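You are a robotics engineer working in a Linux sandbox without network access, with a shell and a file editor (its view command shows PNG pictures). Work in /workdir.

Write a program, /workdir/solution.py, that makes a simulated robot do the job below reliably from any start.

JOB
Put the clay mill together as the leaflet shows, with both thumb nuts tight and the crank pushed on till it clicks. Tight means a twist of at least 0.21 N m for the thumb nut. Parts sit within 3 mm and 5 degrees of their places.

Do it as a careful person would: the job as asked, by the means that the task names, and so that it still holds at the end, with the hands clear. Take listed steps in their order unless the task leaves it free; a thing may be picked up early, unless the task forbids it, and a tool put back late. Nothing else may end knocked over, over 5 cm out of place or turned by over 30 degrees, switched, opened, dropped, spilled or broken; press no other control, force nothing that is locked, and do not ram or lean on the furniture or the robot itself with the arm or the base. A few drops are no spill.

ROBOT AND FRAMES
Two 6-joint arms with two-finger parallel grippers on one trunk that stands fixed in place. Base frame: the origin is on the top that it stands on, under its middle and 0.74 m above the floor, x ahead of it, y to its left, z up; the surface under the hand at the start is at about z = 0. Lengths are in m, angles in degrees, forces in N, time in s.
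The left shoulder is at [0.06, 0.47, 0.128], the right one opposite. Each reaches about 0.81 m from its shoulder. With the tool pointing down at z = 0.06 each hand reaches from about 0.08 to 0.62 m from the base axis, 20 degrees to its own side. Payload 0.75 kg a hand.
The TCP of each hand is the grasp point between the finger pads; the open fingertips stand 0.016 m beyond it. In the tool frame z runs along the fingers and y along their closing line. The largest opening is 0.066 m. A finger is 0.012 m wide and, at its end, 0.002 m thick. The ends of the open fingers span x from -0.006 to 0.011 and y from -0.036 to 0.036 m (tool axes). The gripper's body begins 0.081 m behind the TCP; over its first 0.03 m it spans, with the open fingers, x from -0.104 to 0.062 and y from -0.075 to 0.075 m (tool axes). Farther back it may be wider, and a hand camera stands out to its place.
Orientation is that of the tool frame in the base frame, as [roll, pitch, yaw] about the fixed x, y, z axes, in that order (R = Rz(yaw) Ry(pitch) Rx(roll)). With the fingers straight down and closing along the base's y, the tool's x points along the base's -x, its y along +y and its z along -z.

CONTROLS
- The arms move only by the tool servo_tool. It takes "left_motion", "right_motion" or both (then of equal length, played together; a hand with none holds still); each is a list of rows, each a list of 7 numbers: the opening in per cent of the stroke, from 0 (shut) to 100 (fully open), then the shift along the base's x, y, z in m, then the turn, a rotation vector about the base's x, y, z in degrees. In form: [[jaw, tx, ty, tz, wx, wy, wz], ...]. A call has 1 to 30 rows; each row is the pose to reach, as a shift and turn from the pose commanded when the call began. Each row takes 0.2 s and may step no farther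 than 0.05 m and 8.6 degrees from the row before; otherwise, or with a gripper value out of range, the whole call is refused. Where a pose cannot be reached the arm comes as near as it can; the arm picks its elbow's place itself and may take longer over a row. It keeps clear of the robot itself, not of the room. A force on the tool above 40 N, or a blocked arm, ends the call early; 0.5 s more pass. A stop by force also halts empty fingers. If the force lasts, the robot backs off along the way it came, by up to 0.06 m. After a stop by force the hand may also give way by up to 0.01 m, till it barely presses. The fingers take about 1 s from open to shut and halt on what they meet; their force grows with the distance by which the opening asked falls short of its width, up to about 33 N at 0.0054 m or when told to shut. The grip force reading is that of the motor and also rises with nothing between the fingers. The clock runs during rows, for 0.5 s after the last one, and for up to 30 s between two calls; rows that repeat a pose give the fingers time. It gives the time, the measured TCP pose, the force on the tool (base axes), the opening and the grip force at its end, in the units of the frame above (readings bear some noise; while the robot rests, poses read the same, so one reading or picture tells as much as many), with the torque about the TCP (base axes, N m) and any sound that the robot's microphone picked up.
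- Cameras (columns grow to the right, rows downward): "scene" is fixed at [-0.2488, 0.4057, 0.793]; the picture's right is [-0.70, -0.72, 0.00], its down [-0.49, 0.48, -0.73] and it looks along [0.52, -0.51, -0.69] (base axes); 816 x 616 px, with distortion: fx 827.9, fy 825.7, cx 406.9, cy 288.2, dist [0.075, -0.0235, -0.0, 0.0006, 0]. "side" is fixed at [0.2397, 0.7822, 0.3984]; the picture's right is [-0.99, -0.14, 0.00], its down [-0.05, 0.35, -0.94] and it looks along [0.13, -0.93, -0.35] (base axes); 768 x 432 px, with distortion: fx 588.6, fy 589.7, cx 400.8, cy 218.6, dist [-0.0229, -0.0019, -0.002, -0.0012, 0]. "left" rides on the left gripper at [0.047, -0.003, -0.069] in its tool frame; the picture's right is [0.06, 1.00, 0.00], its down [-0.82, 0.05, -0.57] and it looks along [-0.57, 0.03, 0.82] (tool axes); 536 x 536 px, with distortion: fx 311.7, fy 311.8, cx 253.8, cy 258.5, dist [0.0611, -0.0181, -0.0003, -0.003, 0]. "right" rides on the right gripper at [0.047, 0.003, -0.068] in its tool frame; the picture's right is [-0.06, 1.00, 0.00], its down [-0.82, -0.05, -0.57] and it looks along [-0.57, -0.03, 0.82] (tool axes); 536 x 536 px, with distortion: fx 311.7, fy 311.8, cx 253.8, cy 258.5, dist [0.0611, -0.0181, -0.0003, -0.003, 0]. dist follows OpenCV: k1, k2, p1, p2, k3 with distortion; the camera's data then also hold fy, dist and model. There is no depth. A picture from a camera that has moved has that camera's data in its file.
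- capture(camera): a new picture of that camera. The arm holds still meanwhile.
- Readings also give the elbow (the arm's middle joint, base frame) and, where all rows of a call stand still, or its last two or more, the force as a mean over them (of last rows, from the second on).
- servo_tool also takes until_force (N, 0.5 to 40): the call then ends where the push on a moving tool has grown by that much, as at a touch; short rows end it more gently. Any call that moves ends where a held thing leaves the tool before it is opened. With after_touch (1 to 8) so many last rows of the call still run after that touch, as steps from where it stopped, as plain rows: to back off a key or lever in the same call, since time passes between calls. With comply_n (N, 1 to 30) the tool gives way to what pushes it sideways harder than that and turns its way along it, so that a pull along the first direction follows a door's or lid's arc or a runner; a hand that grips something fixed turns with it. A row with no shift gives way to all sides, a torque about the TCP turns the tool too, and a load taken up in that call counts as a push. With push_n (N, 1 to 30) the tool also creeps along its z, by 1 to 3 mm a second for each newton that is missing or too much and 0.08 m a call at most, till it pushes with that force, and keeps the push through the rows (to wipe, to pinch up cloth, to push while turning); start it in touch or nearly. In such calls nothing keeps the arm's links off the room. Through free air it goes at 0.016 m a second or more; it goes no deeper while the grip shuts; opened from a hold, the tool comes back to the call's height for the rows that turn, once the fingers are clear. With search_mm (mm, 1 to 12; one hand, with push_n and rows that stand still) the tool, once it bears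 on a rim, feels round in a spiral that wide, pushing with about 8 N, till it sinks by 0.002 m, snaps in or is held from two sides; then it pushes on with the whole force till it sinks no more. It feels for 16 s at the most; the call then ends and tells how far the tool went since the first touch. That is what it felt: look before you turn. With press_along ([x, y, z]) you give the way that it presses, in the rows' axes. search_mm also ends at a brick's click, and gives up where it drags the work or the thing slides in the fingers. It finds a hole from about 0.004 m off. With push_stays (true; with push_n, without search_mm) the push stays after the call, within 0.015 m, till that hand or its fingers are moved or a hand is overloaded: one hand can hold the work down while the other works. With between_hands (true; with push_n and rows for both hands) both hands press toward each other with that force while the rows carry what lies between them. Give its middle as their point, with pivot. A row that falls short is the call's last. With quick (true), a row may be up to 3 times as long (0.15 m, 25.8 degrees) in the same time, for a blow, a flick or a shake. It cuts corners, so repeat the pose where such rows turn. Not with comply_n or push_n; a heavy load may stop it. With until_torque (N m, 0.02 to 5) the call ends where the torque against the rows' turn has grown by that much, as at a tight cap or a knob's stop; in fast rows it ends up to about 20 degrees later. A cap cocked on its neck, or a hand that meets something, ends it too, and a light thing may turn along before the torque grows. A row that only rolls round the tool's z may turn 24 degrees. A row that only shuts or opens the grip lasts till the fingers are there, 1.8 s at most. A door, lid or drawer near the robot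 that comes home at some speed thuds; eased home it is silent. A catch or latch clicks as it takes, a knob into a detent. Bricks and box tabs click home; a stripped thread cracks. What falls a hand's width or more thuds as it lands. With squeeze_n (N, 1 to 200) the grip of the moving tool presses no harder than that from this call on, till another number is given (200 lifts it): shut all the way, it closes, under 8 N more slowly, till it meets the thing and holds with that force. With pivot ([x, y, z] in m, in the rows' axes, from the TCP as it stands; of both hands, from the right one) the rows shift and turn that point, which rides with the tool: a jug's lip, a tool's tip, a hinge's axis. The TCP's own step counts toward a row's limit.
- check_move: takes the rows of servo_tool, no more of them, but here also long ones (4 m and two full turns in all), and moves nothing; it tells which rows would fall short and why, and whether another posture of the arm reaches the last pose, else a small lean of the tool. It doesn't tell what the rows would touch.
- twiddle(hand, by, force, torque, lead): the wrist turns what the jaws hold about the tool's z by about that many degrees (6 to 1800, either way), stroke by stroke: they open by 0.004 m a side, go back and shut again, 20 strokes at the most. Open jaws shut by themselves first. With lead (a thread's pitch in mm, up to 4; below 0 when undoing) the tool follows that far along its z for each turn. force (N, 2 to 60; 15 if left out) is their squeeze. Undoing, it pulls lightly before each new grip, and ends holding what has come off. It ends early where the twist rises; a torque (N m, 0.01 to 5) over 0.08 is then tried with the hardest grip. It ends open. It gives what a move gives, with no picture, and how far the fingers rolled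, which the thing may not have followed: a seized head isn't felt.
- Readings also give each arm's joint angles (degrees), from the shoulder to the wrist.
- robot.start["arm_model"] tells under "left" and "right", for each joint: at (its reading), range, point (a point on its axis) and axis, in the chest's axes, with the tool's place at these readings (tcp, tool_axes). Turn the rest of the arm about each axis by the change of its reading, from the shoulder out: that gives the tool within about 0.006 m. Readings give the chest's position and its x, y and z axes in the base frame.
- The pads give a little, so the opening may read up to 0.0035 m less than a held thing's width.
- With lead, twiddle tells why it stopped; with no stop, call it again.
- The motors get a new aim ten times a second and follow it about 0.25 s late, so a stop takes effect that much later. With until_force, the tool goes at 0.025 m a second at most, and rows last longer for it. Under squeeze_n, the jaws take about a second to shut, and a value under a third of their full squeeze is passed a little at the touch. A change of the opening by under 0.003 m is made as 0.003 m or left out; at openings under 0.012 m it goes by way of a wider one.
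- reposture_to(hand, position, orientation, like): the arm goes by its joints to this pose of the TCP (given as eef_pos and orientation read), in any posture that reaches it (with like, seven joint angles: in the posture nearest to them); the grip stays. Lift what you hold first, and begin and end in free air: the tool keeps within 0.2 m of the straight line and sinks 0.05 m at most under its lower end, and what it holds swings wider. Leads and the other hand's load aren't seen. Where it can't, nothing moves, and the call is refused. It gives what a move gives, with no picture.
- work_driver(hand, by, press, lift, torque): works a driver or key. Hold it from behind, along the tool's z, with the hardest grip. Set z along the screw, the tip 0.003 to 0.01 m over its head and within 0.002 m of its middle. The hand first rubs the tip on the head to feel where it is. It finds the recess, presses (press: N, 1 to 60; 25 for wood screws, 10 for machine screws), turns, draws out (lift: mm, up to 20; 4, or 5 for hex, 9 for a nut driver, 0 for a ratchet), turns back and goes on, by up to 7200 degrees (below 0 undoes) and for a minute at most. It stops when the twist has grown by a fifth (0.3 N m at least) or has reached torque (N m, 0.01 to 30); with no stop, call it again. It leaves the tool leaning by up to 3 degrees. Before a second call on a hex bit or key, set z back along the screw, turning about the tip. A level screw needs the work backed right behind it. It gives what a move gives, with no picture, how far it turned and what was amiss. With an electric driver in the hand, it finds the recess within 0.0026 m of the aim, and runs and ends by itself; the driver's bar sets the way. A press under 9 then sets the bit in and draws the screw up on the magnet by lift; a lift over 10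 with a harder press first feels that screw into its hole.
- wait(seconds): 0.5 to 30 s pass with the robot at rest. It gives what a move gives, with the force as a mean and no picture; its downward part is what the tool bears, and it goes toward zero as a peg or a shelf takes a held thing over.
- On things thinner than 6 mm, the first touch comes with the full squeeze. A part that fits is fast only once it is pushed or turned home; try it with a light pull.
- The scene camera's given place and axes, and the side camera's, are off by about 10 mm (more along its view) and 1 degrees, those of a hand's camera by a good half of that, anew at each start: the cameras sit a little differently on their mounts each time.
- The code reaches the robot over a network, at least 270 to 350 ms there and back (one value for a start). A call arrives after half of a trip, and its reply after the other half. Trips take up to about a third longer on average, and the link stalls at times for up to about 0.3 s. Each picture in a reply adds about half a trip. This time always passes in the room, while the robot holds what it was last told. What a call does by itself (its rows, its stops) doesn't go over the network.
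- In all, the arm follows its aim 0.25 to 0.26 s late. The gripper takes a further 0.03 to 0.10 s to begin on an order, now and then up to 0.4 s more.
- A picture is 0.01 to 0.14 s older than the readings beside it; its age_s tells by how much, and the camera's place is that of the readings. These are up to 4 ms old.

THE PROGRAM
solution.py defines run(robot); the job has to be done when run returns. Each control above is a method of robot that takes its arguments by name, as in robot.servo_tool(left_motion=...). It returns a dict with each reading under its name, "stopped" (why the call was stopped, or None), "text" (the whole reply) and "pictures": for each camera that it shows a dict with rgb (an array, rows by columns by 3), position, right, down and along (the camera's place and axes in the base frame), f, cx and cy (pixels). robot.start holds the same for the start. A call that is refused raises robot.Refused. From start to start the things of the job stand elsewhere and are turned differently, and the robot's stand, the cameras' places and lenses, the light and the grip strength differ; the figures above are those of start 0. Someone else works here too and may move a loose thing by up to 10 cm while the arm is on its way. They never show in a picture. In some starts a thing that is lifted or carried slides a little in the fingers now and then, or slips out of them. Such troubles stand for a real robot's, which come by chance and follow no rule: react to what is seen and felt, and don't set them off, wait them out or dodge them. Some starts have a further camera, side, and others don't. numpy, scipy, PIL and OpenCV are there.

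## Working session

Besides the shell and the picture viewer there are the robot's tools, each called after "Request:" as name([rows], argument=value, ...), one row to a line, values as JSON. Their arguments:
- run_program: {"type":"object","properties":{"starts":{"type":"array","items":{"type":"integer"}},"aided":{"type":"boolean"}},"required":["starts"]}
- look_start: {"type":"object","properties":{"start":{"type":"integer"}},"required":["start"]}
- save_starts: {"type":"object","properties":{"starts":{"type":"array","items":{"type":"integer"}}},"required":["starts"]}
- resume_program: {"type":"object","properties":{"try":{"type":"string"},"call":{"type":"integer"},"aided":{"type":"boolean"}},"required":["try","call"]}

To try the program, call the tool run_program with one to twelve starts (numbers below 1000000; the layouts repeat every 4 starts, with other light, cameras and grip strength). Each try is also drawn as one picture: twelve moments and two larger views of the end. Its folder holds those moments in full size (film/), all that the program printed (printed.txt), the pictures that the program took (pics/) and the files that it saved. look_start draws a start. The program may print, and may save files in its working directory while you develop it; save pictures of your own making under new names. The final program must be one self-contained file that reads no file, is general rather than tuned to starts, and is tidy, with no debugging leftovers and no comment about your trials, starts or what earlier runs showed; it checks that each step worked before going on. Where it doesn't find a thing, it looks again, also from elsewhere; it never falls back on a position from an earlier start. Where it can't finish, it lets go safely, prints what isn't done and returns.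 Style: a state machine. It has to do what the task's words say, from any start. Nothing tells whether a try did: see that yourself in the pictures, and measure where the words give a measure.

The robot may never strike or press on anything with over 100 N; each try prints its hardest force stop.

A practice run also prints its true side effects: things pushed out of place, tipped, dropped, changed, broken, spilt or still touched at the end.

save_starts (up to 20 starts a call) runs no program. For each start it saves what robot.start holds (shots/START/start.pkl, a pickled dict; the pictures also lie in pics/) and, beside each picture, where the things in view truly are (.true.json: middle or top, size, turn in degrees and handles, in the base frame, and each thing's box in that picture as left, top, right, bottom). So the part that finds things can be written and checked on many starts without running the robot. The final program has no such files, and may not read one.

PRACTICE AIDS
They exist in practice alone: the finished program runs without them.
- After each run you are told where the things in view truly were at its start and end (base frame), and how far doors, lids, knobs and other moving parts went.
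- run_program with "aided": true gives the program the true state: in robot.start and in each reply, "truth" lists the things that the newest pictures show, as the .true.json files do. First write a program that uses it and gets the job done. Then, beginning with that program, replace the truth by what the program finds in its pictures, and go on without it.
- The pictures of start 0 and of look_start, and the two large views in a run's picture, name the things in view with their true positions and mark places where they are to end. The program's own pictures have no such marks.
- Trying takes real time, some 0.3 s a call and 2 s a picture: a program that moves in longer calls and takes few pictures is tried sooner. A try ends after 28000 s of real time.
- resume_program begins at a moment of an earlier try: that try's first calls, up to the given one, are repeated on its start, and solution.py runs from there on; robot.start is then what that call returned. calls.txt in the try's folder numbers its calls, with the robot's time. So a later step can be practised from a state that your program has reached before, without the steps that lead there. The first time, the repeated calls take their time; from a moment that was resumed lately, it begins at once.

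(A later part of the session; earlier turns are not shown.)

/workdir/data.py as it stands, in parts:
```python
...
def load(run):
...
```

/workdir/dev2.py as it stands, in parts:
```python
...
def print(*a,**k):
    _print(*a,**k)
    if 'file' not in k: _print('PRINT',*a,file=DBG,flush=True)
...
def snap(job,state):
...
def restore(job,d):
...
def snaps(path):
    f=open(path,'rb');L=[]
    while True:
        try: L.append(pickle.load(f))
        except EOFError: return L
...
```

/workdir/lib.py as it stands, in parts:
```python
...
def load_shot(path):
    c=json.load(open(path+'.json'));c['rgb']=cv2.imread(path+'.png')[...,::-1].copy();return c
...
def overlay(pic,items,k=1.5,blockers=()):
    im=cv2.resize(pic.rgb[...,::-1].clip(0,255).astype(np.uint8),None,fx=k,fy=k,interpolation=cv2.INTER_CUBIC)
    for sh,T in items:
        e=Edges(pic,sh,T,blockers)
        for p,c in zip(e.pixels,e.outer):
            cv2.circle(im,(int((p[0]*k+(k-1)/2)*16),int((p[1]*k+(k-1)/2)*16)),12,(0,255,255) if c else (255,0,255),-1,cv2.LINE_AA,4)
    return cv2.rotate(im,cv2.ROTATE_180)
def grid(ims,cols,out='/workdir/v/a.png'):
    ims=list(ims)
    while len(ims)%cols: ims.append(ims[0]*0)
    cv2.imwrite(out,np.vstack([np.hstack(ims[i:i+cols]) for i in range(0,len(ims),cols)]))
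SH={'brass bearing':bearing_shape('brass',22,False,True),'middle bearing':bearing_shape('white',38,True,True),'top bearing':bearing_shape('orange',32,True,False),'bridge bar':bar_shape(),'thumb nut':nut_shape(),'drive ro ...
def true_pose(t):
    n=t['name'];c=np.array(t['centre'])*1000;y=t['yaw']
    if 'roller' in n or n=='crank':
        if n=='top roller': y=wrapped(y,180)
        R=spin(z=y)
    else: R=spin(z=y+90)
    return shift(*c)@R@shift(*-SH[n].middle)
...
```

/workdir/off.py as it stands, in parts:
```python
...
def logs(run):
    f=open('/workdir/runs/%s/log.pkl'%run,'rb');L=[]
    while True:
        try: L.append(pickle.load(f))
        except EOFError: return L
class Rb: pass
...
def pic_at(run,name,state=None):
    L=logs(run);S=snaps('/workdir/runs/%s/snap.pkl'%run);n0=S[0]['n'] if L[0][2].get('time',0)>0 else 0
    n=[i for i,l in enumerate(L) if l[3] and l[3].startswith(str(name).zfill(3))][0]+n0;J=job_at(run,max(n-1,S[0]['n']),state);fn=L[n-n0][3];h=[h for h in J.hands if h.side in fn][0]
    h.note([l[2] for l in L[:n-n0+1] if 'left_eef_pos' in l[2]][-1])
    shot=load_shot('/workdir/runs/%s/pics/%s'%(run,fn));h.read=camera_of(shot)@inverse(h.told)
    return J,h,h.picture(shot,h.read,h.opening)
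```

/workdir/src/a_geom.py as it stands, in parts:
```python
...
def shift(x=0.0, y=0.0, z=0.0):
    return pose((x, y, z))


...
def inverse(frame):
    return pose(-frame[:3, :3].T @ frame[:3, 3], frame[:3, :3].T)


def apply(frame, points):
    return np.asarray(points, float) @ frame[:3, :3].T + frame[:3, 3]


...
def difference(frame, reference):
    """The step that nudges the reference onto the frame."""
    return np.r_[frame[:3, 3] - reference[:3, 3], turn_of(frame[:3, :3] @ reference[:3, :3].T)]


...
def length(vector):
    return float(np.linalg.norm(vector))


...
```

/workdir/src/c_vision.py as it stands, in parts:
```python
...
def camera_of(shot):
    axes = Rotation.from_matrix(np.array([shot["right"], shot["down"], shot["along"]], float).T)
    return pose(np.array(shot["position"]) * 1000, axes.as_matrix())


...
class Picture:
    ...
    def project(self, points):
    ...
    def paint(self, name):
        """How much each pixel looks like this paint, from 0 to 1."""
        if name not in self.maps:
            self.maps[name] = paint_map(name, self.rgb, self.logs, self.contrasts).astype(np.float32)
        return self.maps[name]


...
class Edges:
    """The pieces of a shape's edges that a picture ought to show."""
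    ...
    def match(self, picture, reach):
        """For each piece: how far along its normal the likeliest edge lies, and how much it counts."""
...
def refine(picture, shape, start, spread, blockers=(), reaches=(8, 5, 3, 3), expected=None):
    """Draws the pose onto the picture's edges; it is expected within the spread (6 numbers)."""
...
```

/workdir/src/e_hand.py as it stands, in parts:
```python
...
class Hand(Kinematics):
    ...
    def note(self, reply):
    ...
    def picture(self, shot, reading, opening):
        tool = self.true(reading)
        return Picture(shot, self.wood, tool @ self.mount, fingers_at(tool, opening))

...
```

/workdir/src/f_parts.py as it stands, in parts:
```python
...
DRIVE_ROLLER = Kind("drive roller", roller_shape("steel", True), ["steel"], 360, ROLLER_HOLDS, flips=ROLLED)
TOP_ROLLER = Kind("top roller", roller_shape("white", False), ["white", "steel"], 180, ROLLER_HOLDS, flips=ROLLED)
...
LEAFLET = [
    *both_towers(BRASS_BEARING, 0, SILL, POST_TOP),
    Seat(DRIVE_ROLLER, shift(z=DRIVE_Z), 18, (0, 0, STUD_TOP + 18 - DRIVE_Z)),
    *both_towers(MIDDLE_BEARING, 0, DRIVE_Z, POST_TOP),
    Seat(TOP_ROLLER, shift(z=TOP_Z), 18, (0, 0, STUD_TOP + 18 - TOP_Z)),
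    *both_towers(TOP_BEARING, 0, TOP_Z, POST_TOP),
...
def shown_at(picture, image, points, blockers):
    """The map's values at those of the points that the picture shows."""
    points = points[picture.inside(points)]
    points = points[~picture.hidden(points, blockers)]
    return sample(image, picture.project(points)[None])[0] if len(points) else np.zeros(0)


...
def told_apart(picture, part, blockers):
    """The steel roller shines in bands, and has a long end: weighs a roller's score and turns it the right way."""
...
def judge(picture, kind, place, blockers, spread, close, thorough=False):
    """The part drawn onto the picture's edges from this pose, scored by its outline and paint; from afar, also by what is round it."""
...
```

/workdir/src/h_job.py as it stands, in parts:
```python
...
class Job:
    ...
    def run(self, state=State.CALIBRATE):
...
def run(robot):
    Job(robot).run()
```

View /workdir/v/a.png

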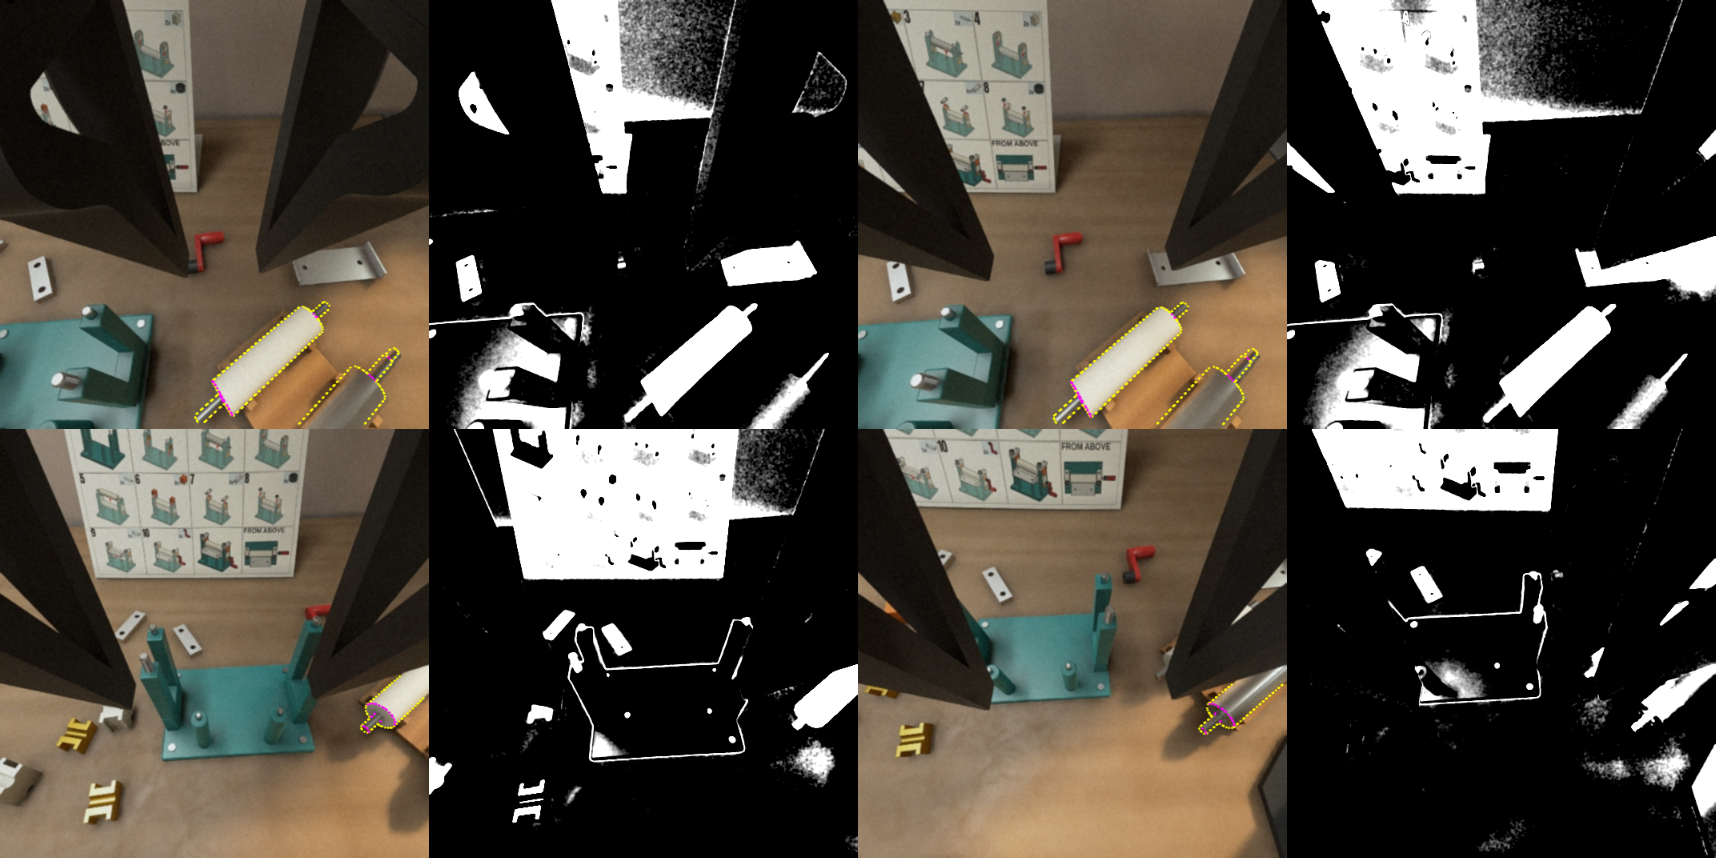

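```bash
cd /workdir; export OPENBLAS_NUM_THREADS=1; cat > t19.py <<'E'
from off import *
KINDS=list(dict.fromkeys(s.kind for s in LEAFLET))
def first_pictures(run,side=None):
    "calibration pictures of a run with the true poses of the parts in the robot's calibrated axes"
    L=logs(run);d=snaps('runs/%s/snap.pkl'%run)[0]
    st=pickle.load(open('/workdir/shots/0/start.pkl','rb'));r=Rb();r.start=st;J=Job(r);restore(J,d)
    off=J.bench.frame@shift(-280,110 if int(run.split('start')[1])%4==0 else 10);tr=[];P=[]
    for n,l in enumerate(L[:d['n']]):
        for t in l[2].get('truth',[]):
            if t['name'] in SH and not any(a==t['name'] and length((off@true_pose(t))[:2,3]-b[:2,3])<8 for a,b in tr): tr.append((t['name'],off@true_pose(t)))
        if 'left_eef_pos' in l[2]: last=l[2]
        if l[3] and (side or '_') in l[3]:
            h=J.hands['left' in l[3]];h.note(last);shot=load_shot('runs/%s/pics/%s'%(run,l[3]));h.read=camera_of(shot)@inverse(h.told);p=h.picture(shot,h.read,h.opening);p.name=l[3]
            if h.opening>60: P.append(p)
    return J,tr,P
if __name__=='__main__':
    ims=[]
    for s in (20,24,22,26):
        J,tr,P=first_pictures('017_start%d'%s,'right');T=dict(tr)['drive roller']
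        best=sorted(P,key=lambda p:-Edges(p,DRIVE_ROLLER.shape,T,[]).points.shape[0])[:2]
        for p in best:
            c=p.project(apply(T,[(0,0,0)]))[0];x,y=np.clip(c-130,0,536-260).astype(int);print(s,p.name,end='; ')
            ims+=[cv2.resize(cv2.rotate(i[y:y+260,x:x+260],cv2.ROTATE_180),None,fx=1.4,fy=1.4) for i in (p.rgb[...,::-1].astype(np.uint8),cv2.cvtColor((255*p.paint('steel')).astype(np.uint8),cv2.COLOR_GRAY2BGR))]
    grid(ims,4)
E
python t19.py
```

```text
20 049_right; 20 017_right; 24 049_right; 24 017_right; 22 034_right; 22 042_right; 26 035_right; 26 044_right; 
```

View /workdir/v/a.png

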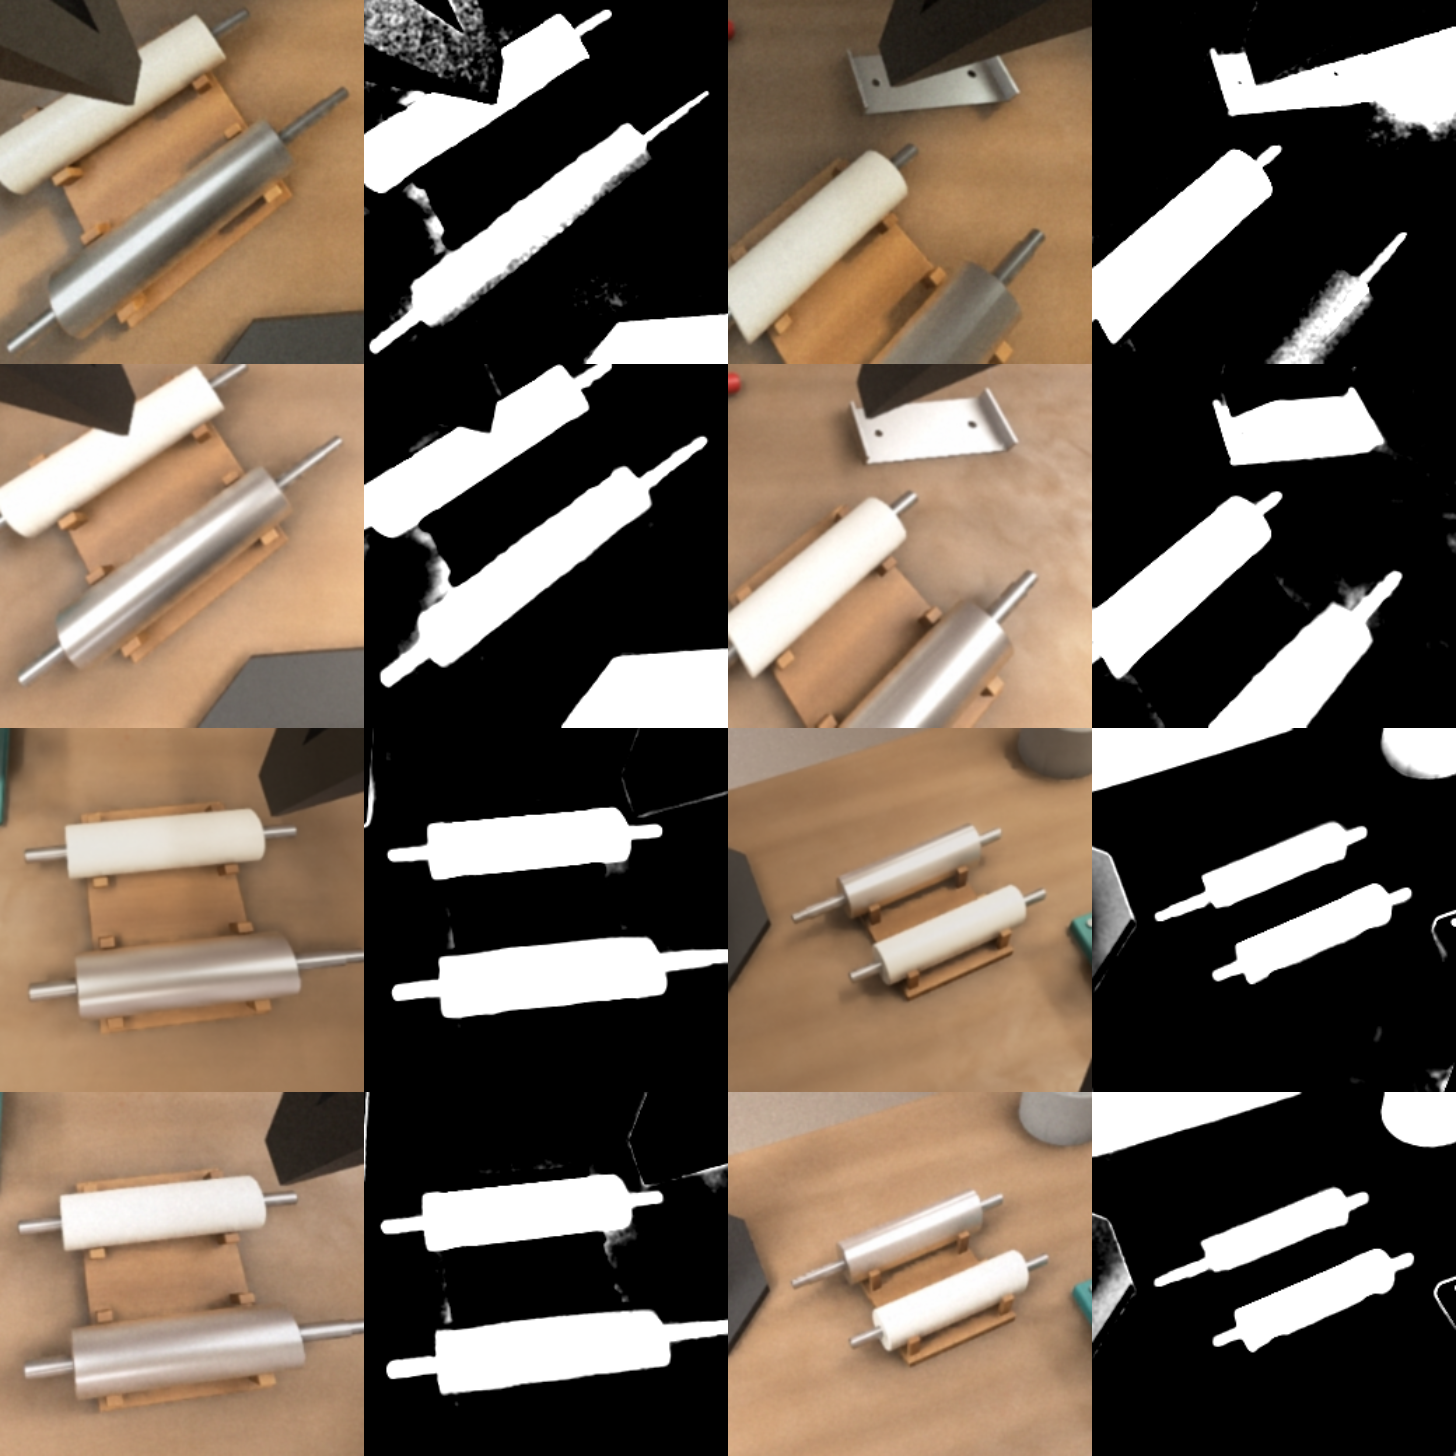

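```bash
cd /workdir; cat > st2.py <<'E'
import re,sys,collections
D=collections.defaultdict(lambda:collections.defaultdict(list))
for run in sys.argv[1:]:
    first=False
    for line in open('runs/%s/debug.txt'%run):
        m=re.match(r'([A-Z_]+) n=\d+ t=\d+ (\w+ ?\w*)',line)
        if m: st=m[1];k=m[2].replace(' right','').replace(' left','');first=True
        m=re.match(r'  again .* score ([\d.]+)',line)
        if m: D[k]['again'].append(float(m[1]))
        m=re.match(r'  there .* support ([\d.]+)',line)
        if m: D[k]['there'].append(float(m[1]))
        m=re.match(r'  hold \S+ ([\d.]+)',line)
        if m: D[k]['hold'].append(float(m[1]))
        m=re.match(r'  seat \S+ \[.*\] ([\d.]+)',line)
        if m and first and st=='VERIFY': D[k]['seat'].append(float(m[1]));first=False
for k in D: print('%-15s'%k,*['%s %s'%(a,' '.join('%.2f'%x for x in sorted(v)[:3]+[sorted(v)[len(v)//2]]))+' |' for a,v in D[k].items()])
E
python st2.py 017_start2{0,1,2,3,4,5,6,7}; export OPENBLAS_NUM_THREADS=1; cat > t20.py <<'E'
from t19 import *
import re
run='017_start20';J,tr,P=first_pictures(run,'right');ims=[]
for l in J and logs(run):
    if l[3] and 180<int(l[3][:3])<196:
        _,h,p=pic_at(run,l[3][:3])
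        for k in (DRIVE_ROLLER,TOP_ROLLER):
            T=dict(tr)[k.name];fit=refine(p,k.shape,T,[6,6,.3,.4,.4,9],[],(10,6,4,3));part=judge(p,k,T,[],6.,True);s0=part.score
            body = apply(part.place, [(x, y, 0) for x in range(-13, 14, 2) for y in range(-50, 51, 10)]);light = shown_at(p, p.logs[..., 2].copy(), body, [])
            print(l[3],k.name,'%.2f %.2f score %.2f told %.2f'%(fit.support,fit.shown,s0,told_apart(p,part,[]).score),len(light) and np.ptp(np.percentile(light,[10,90])),difference(fit.place,T))
        ims.append(overlay(p,[(k.shape,dict(tr)[k.name]) for k in (DRIVE_ROLLER,TOP_ROLLER)],1))
grid(ims,3)
E
python t20.py
```

```text
brass bearing   again 0.46 0.51 0.54 0.74 | there 0.65 0.65 0.67 0.76 | hold 0.65 0.66 0.68 0.88 | seat 0.69 0.71 0.73 0.75 |
drive roller    again 0.42 0.43 0.56 0.58 | there 0.36 0.36 0.39 0.45 | hold 0.45 0.46 0.49 0.58 | seat 0.70 0.72 0.74 0.85 |
middle bearing  again 0.49 0.75 0.82 0.91 | there 0.88 0.88 0.89 0.95 | hold 0.64 0.66 0.68 0.87 | seat 0.74 0.76 0.78 0.82 |
top roller      again 0.85 0.86 0.87 0.88 | there 0.85 0.89 0.95 0.97 | hold 0.76 0.77 0.78 0.83 | seat 0.74 0.74 0.75 0.79 |
top bearing     again 0.62 0.74 0.76 0.88 | there 0.79 0.83 0.83 0.91 | hold 0.87 0.87 0.88 0.94 | seat 0.93 0.94 0.94 0.96 |
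bridge bar      again 0.59 0.64 0.65 0.74 | there 0.74 0.78 0.81 0.85 | hold 0.17 0.17 0.66 0.78 | seat 0.80 0.84 0.88 0.93 |
thumb nut       again 0.41 0.44 0.50 0.66 | there 0.57 0.61 0.61 0.80 | hold 0.64 0.64 0.65 0.73 | seat 0.76 0.83 0.83 0.87 |
feed guide      again 0.44 0.45 0.51 0.61 | there 0.53 0.55 0.60 0.72 | hold 0.57 0.60 0.63 0.72 | seat 0.00 0.56 0.57 0.61 |
crank           again 0.37 0.47 0.48 0.49 | there 0.90 0.90 0.91 0.91 | hold 0.72 0.73 0.73 0.82 | seat 0.00 0.18 0.24 0.70 |
184_right drive roller 0.23 0.74 score 0.19 told 0.20 0.8329983729869127 [-0.31  0.03  0.03  0.02  0.02  1.09]
184_right top roller 0.54 0.71 score 0.25 told 0.25 0.15407135486602785 [-1.36 -0.7   0.02  0.02  0.02 -0.01]
194_right drive roller 0.22 0.38 score 0.22 told 0.20 0.7801376048475503 [ 0.95  0.25 -0.02 -0.08 -0.06  1.1 ]
194_right top roller 0.64 0.85 score 0.46 told 0.46 0.09850152730941775 [-1.43 -0.91 -0.01 -0.04 -0.02  0.05]
```

View /workdir/v/a.png

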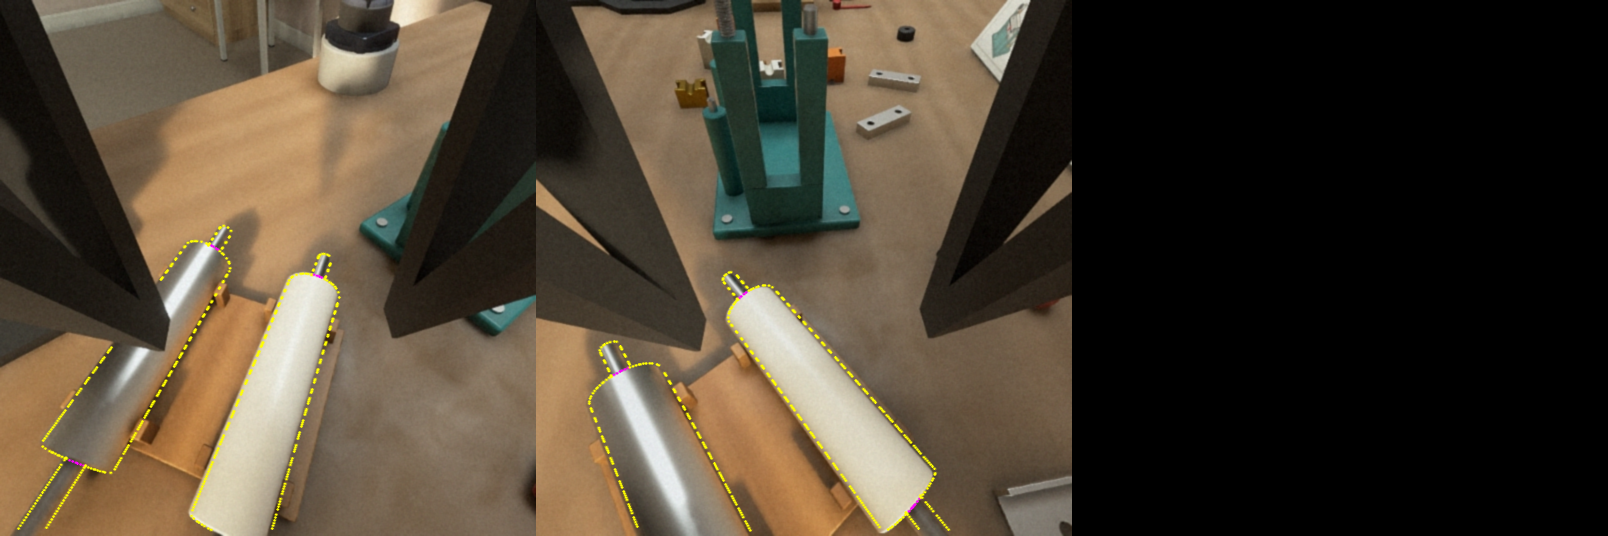

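```bash
cd /workdir; export OPENBLAS_NUM_THREADS=1; cat > t21.py <<'E'
from t19 import *
ims=[]
g=lambda a:cv2.rotate(cv2.cvtColor((255*np.clip(a,0,1)).astype(np.uint8),cv2.COLOR_GRAY2BGR),cv2.ROTATE_180)
for run,n in (('017_start20',184),('017_start20',194),('017_start20',49)):
    if n==49: p=[p for p in first_pictures(run,'right')[2] if p.name[:3]=='049'][0]
    else: _,h,p=pic_at(run,n)
    r,b,l=cv2.split(p.logs);cool=b-r-0.15*np.maximum(l,-.4)-.3*np.maximum(l-.15,0);c=p.contrasts
    ims+=[overlay(p,[],1),g(p.paint('steel')),g(.3+2*cool),g(.3+2*(c[...,1]-c[...,0]))]
grid([cv2.resize(i,None,fx=.75,fy=.75) for i in ims],4)
E
python t21.py
```

```text
(no output)
```

View /workdir/v/a.png

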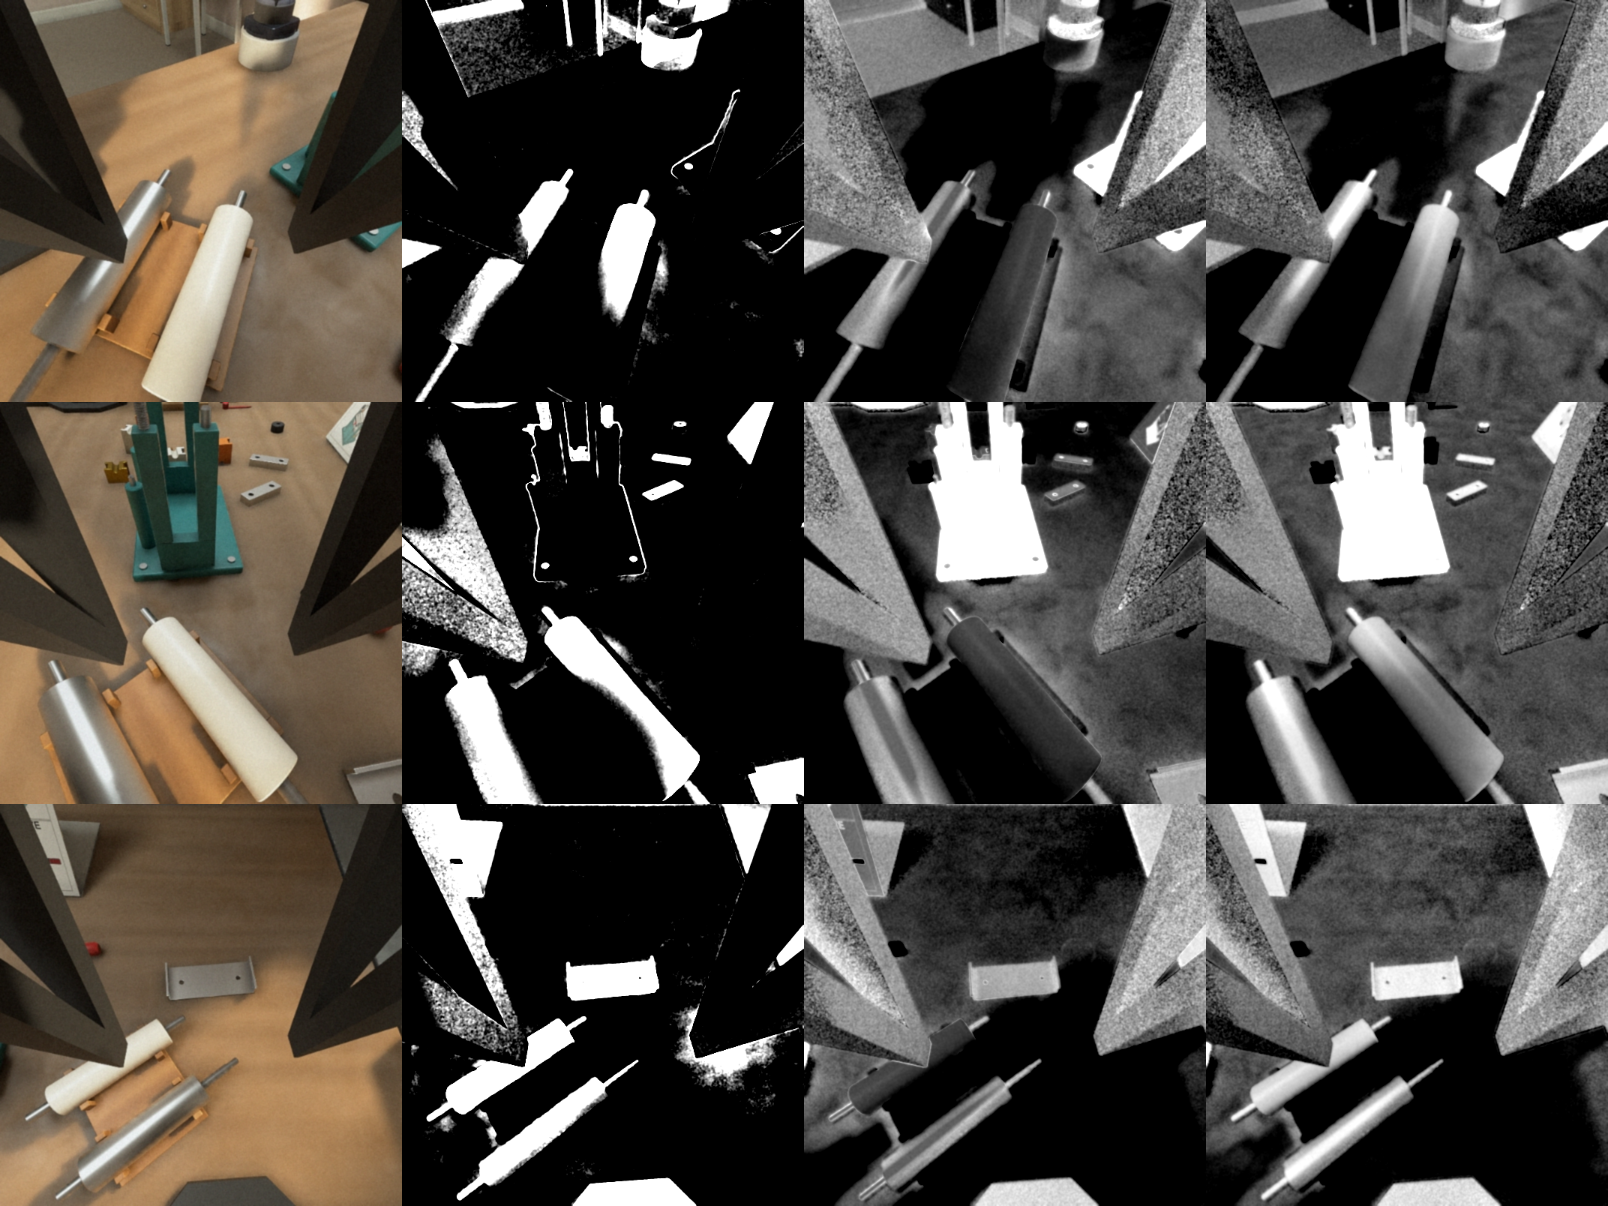

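Request:
save_starts(starts=[100,101,102,103,104,105,106,107,108,109,110,111,112,113,114,115,116,117,118,119])

```text
shots/100: start.pkl, pics/000_scene.true.json, pics/000_right.true.json, pics/000_left.true.json, pics/000_side.true.json
shots/101: start.pkl, pics/000_scene.true.json, pics/000_right.true.json, pics/000_left.true.json, pics/000_side.true.json
shots/102: start.pkl, pics/000_scene.true.json, pics/000_right.true.json, pics/000_left.true.json, pics/000_side.true.json
shots/103: start.pkl, pics/000_scene.true.json, pics/000_right.true.json, pics/000_left.true.json, pics/000_side.true.json
shots/104: start.pkl, pics/000_scene.true.json, pics/000_right.true.json, pics/000_left.true.json, pics/000_side.true.json
shots/105: start.pkl, pics/000_scene.true.json, pics/000_right.true.json, pics/000_left.true.json, pics/000_side.true.json
shots/106: start.pkl, pics/000_scene.true.json, pics/000_right.true.json, pics/000_left.true.json, pics/000_side.true.json
shots/107: start.pkl, pics/000_scene.true.json, pics/000_right.true.json, pics/000_left.true.json, pics/000_side.true.json
shots/108: start.pkl, pics/000_scene.true.json, pics/000_right.true.json, pics/000_left.true.json, pics/000_side.true.json
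shots/109: start.pkl, pics/000_scene.true.json, pics/000_right.true.json, pics/000_left.true.json, pics/000_side.true.json
shots/110: start.pkl, pics/000_scene.true.json, pics/000_right.true.json, pics/000_left.true.json, pics/000_side.true.json
shots/111: start.pkl, pics/000_scene.true.json, pics/000_right.true.json, pics/000_left.true.json, pics/000_side.true.json
shots/112: start.pkl, pics/000_scene.true.json, pics/000_right.true.json, pics/000_left.true.json, pics/000_side.true.json
shots/113: start.pkl, pics/000_scene.true.json, pics/000_right.true.json, pics/000_left.true.json, pics/000_side.true.json
shots/114: start.pkl, pics/000_scene.true.json, pics/000_right.true.json, pics/000_left.true.json, pics/000_side.true.json
shots/115: start.pkl, pics/000_scene.true.json, pics/000_right.true.json, pics/000_left.true.json, pics/000_side.true.json
shots/116: start.pkl, pics/000_scene.true.json, pics/000_right.true.json, pics/000_left.true.json, pics/000_side.true.json
shots/117: start.pkl, pics/000_scene.true.json, pics/000_right.true.json, pics/000_left.true.json, pics/000_side.true.json
shots/118: start.pkl, pics/000_scene.true.json, pics/000_right.true.json, pics/000_left.true.json, pics/000_side.true.json
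shots/119: start.pkl, pics/000_scene.true.json, pics/000_right.true.json, pics/000_left.true.json, pics/000_side.true.json
```

Request:
save_starts(starts=[120,121,122,123,124,125,126,127,128,129,130,131,132,133,134,135,136,137,138,139])

```text
shots/120: start.pkl, pics/000_scene.true.json, pics/000_right.true.json, pics/000_left.true.json, pics/000_side.true.json
shots/121: start.pkl, pics/000_scene.true.json, pics/000_right.true.json, pics/000_left.true.json, pics/000_side.true.json
shots/122: start.pkl, pics/000_scene.true.json, pics/000_right.true.json, pics/000_left.true.json, pics/000_side.true.json
shots/123: start.pkl, pics/000_scene.true.json, pics/000_right.true.json, pics/000_left.true.json, pics/000_side.true.json
shots/124: start.pkl, pics/000_scene.true.json, pics/000_right.true.json, pics/000_left.true.json, pics/000_side.true.json
shots/125: start.pkl, pics/000_scene.true.json, pics/000_right.true.json, pics/000_left.true.json, pics/000_side.true.json
shots/126: start.pkl, pics/000_scene.true.json, pics/000_right.true.json, pics/000_left.true.json, pics/000_side.true.json
shots/127: start.pkl, pics/000_scene.true.json, pics/000_right.true.json, pics/000_left.true.json, pics/000_side.true.json
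shots/128: start.pkl, pics/000_scene.true.json, pics/000_right.true.json, pics/000_left.true.json, pics/000_side.true.json
shots/129: start.pkl, pics/000_scene.true.json, pics/000_right.true.json, pics/000_left.true.json, pics/000_side.true.json
shots/130: start.pkl, pics/000_scene.true.json, pics/000_right.true.json, pics/000_left.true.json, pics/000_side.true.json
shots/131: start.pkl, pics/000_scene.true.json, pics/000_right.true.json, pics/000_left.true.json, pics/000_side.true.json
shots/132: start.pkl, pics/000_scene.true.json, pics/000_right.true.json, pics/000_left.true.json, pics/000_side.true.json
shots/133: start.pkl, pics/000_scene.true.json, pics/000_right.true.json, pics/000_left.true.json, pics/000_side.true.json
shots/134: start.pkl, pics/000_scene.true.json, pics/000_right.true.json, pics/000_left.true.json, pics/000_side.true.json
shots/135: start.pkl, pics/000_scene.true.json, pics/000_right.true.json, pics/000_left.true.json, pics/000_side.true.json
shots/136: start.pkl, pics/000_scene.true.json, pics/000_right.true.json, pics/000_left.true.json, pics/000_side.true.json
shots/137: start.pkl, pics/000_scene.true.json, pics/000_right.true.json, pics/000_left.true.json, pics/000_side.true.json
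shots/138: start.pkl, pics/000_scene.true.json, pics/000_right.true.json, pics/000_left.true.json, pics/000_side.true.json
shots/139: start.pkl, pics/000_scene.true.json, pics/000_right.true.json, pics/000_left.true.json, pics/000_side.true.json
```

```bash
cd /workdir; export OPENBLAS_NUM_THREADS=1; python - <<'E'
import cv2,numpy as np
ims=[]
for s in range(100,140):
    im=cv2.resize(cv2.imread('shots/%d/pics/000_scene.png'%s),(240,181));cv2.putText(im,str(s),(4,18),0,.6,(0,0,255),2);ims.append(im)
cv2.imwrite('v/a.png',np.vstack([np.hstack(ims[i:i+8]) for i in range(0,40,8)]))
E
```

```text
(no output)
```

View /workdir/v/a.png

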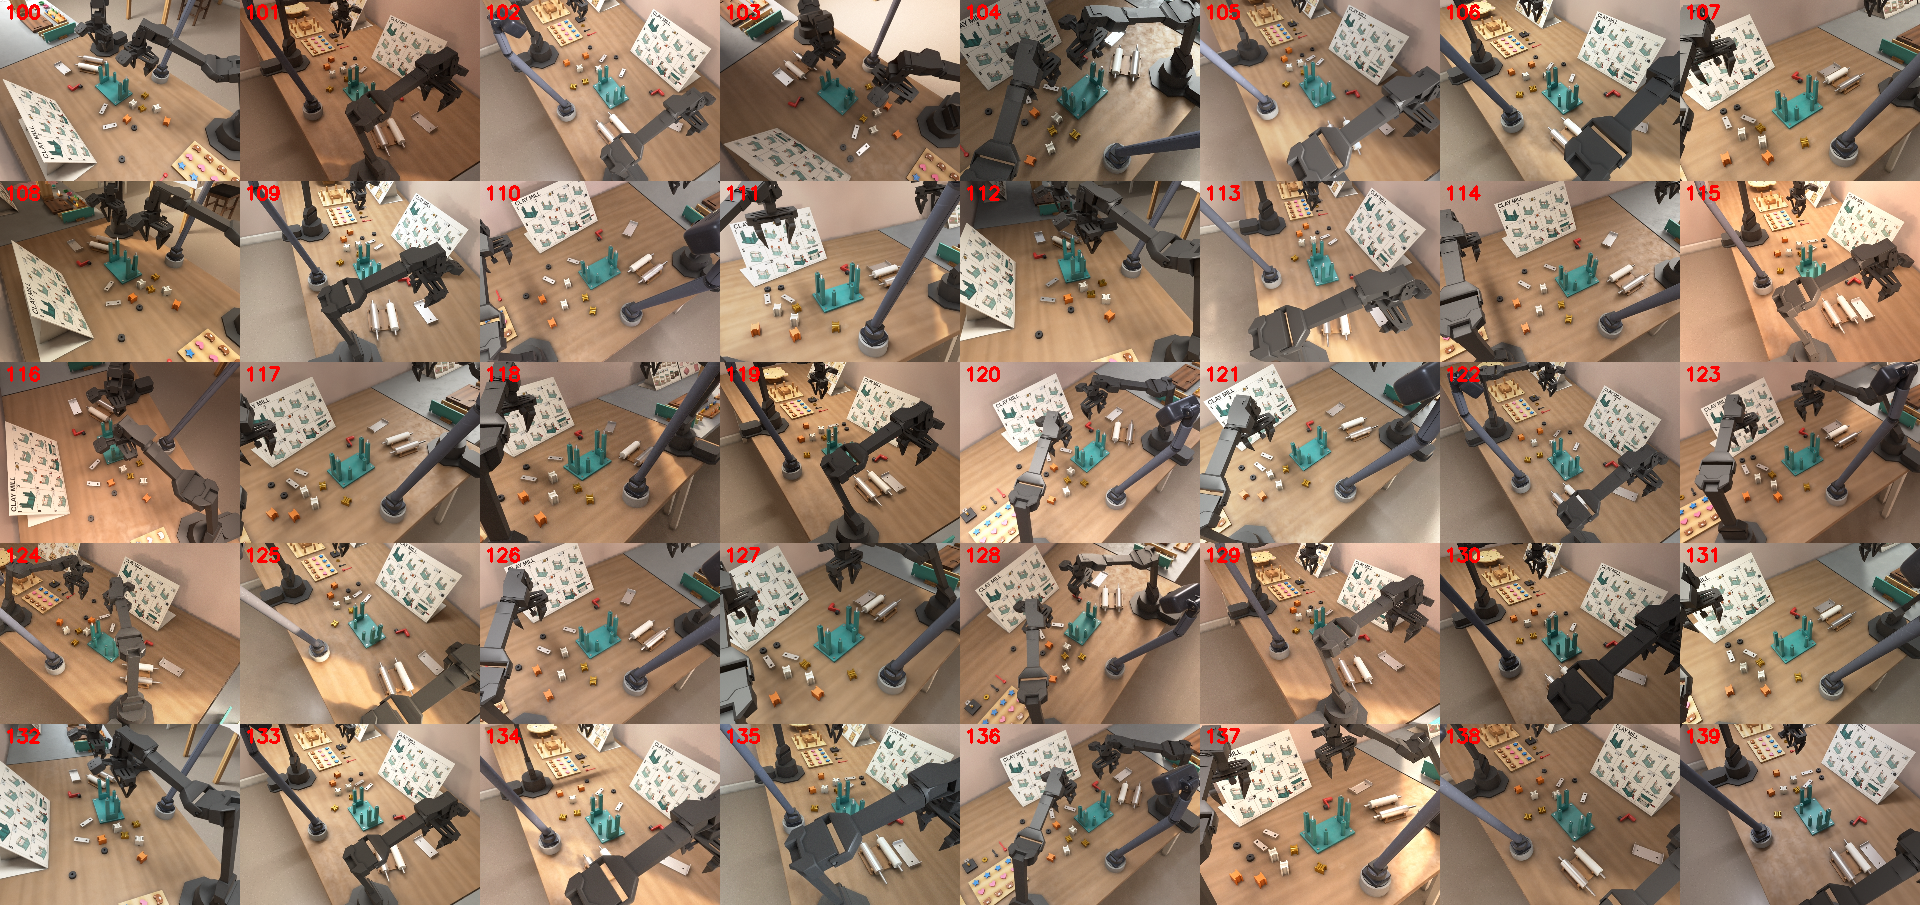

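```bash
cd /workdir; ls; wc -l src/*.py; cat mk.sh
```

```text
R.pkl
X.pkl
__pycache__
ba.py
bak
cal1.py
crop.py
data.py
dev.py
dev2.py
dry.py
ds
ev1.py
ev2.py
ev3.py
ev4.py
ev5.py
ev6.py
ex1.py
ex2.py
ex3.py
ex4.py
ex5.py
ex6.py
ex7.py
ex8.py
ex9.py
g.pkl
geo.py
h.pkl
joint.py
lib.py
m1.pkl
m2.pkl
m3.pkl
m4.pkl
m5.pkl
m6.pkl
m8.pkl
meas1.py
meas2.py
meas3.py
meas4.py
meas5.py
meas6.py
meas7.py
meas8.py
meas9.py
mk.sh
mont.py
off.py
old_geom.py
pics
pm.py
rep.py
runs
shots
solution.py
src
st1.py
st2.py
start0
t1.pkl
t1.py
t10.py
t11.py
t12.py
t13.py
t14.py
t15.py
t16.py
t17.py
t18.py
t19.py
t2.pkl
t2.py
t20.py
t21.py
t3.pkl
t3.py
t4.py
t5.py
t6.py
t7.py
t8.py
t9.py
v
xlib.py
   222 src/a_geom.py
   176 src/b_models.py
   315 src/c_vision.py
   112 src/d_arm.py
   185 src/e_hand.py
   232 src/f_parts.py
   195 src/g_plan.py
   642 src/h_job.py
  2079 total
#!/bin/bash
# mk.sh [extra python line]: dev build
cd /workdir; cat src/[a-h]_*.py dev2.py > solution.py; [ -n "$1" ] && echo "$1" >> solution.py; [ -n "$2" ] && cat "$2" >> solution.py; python -m py_compile solution.py
```

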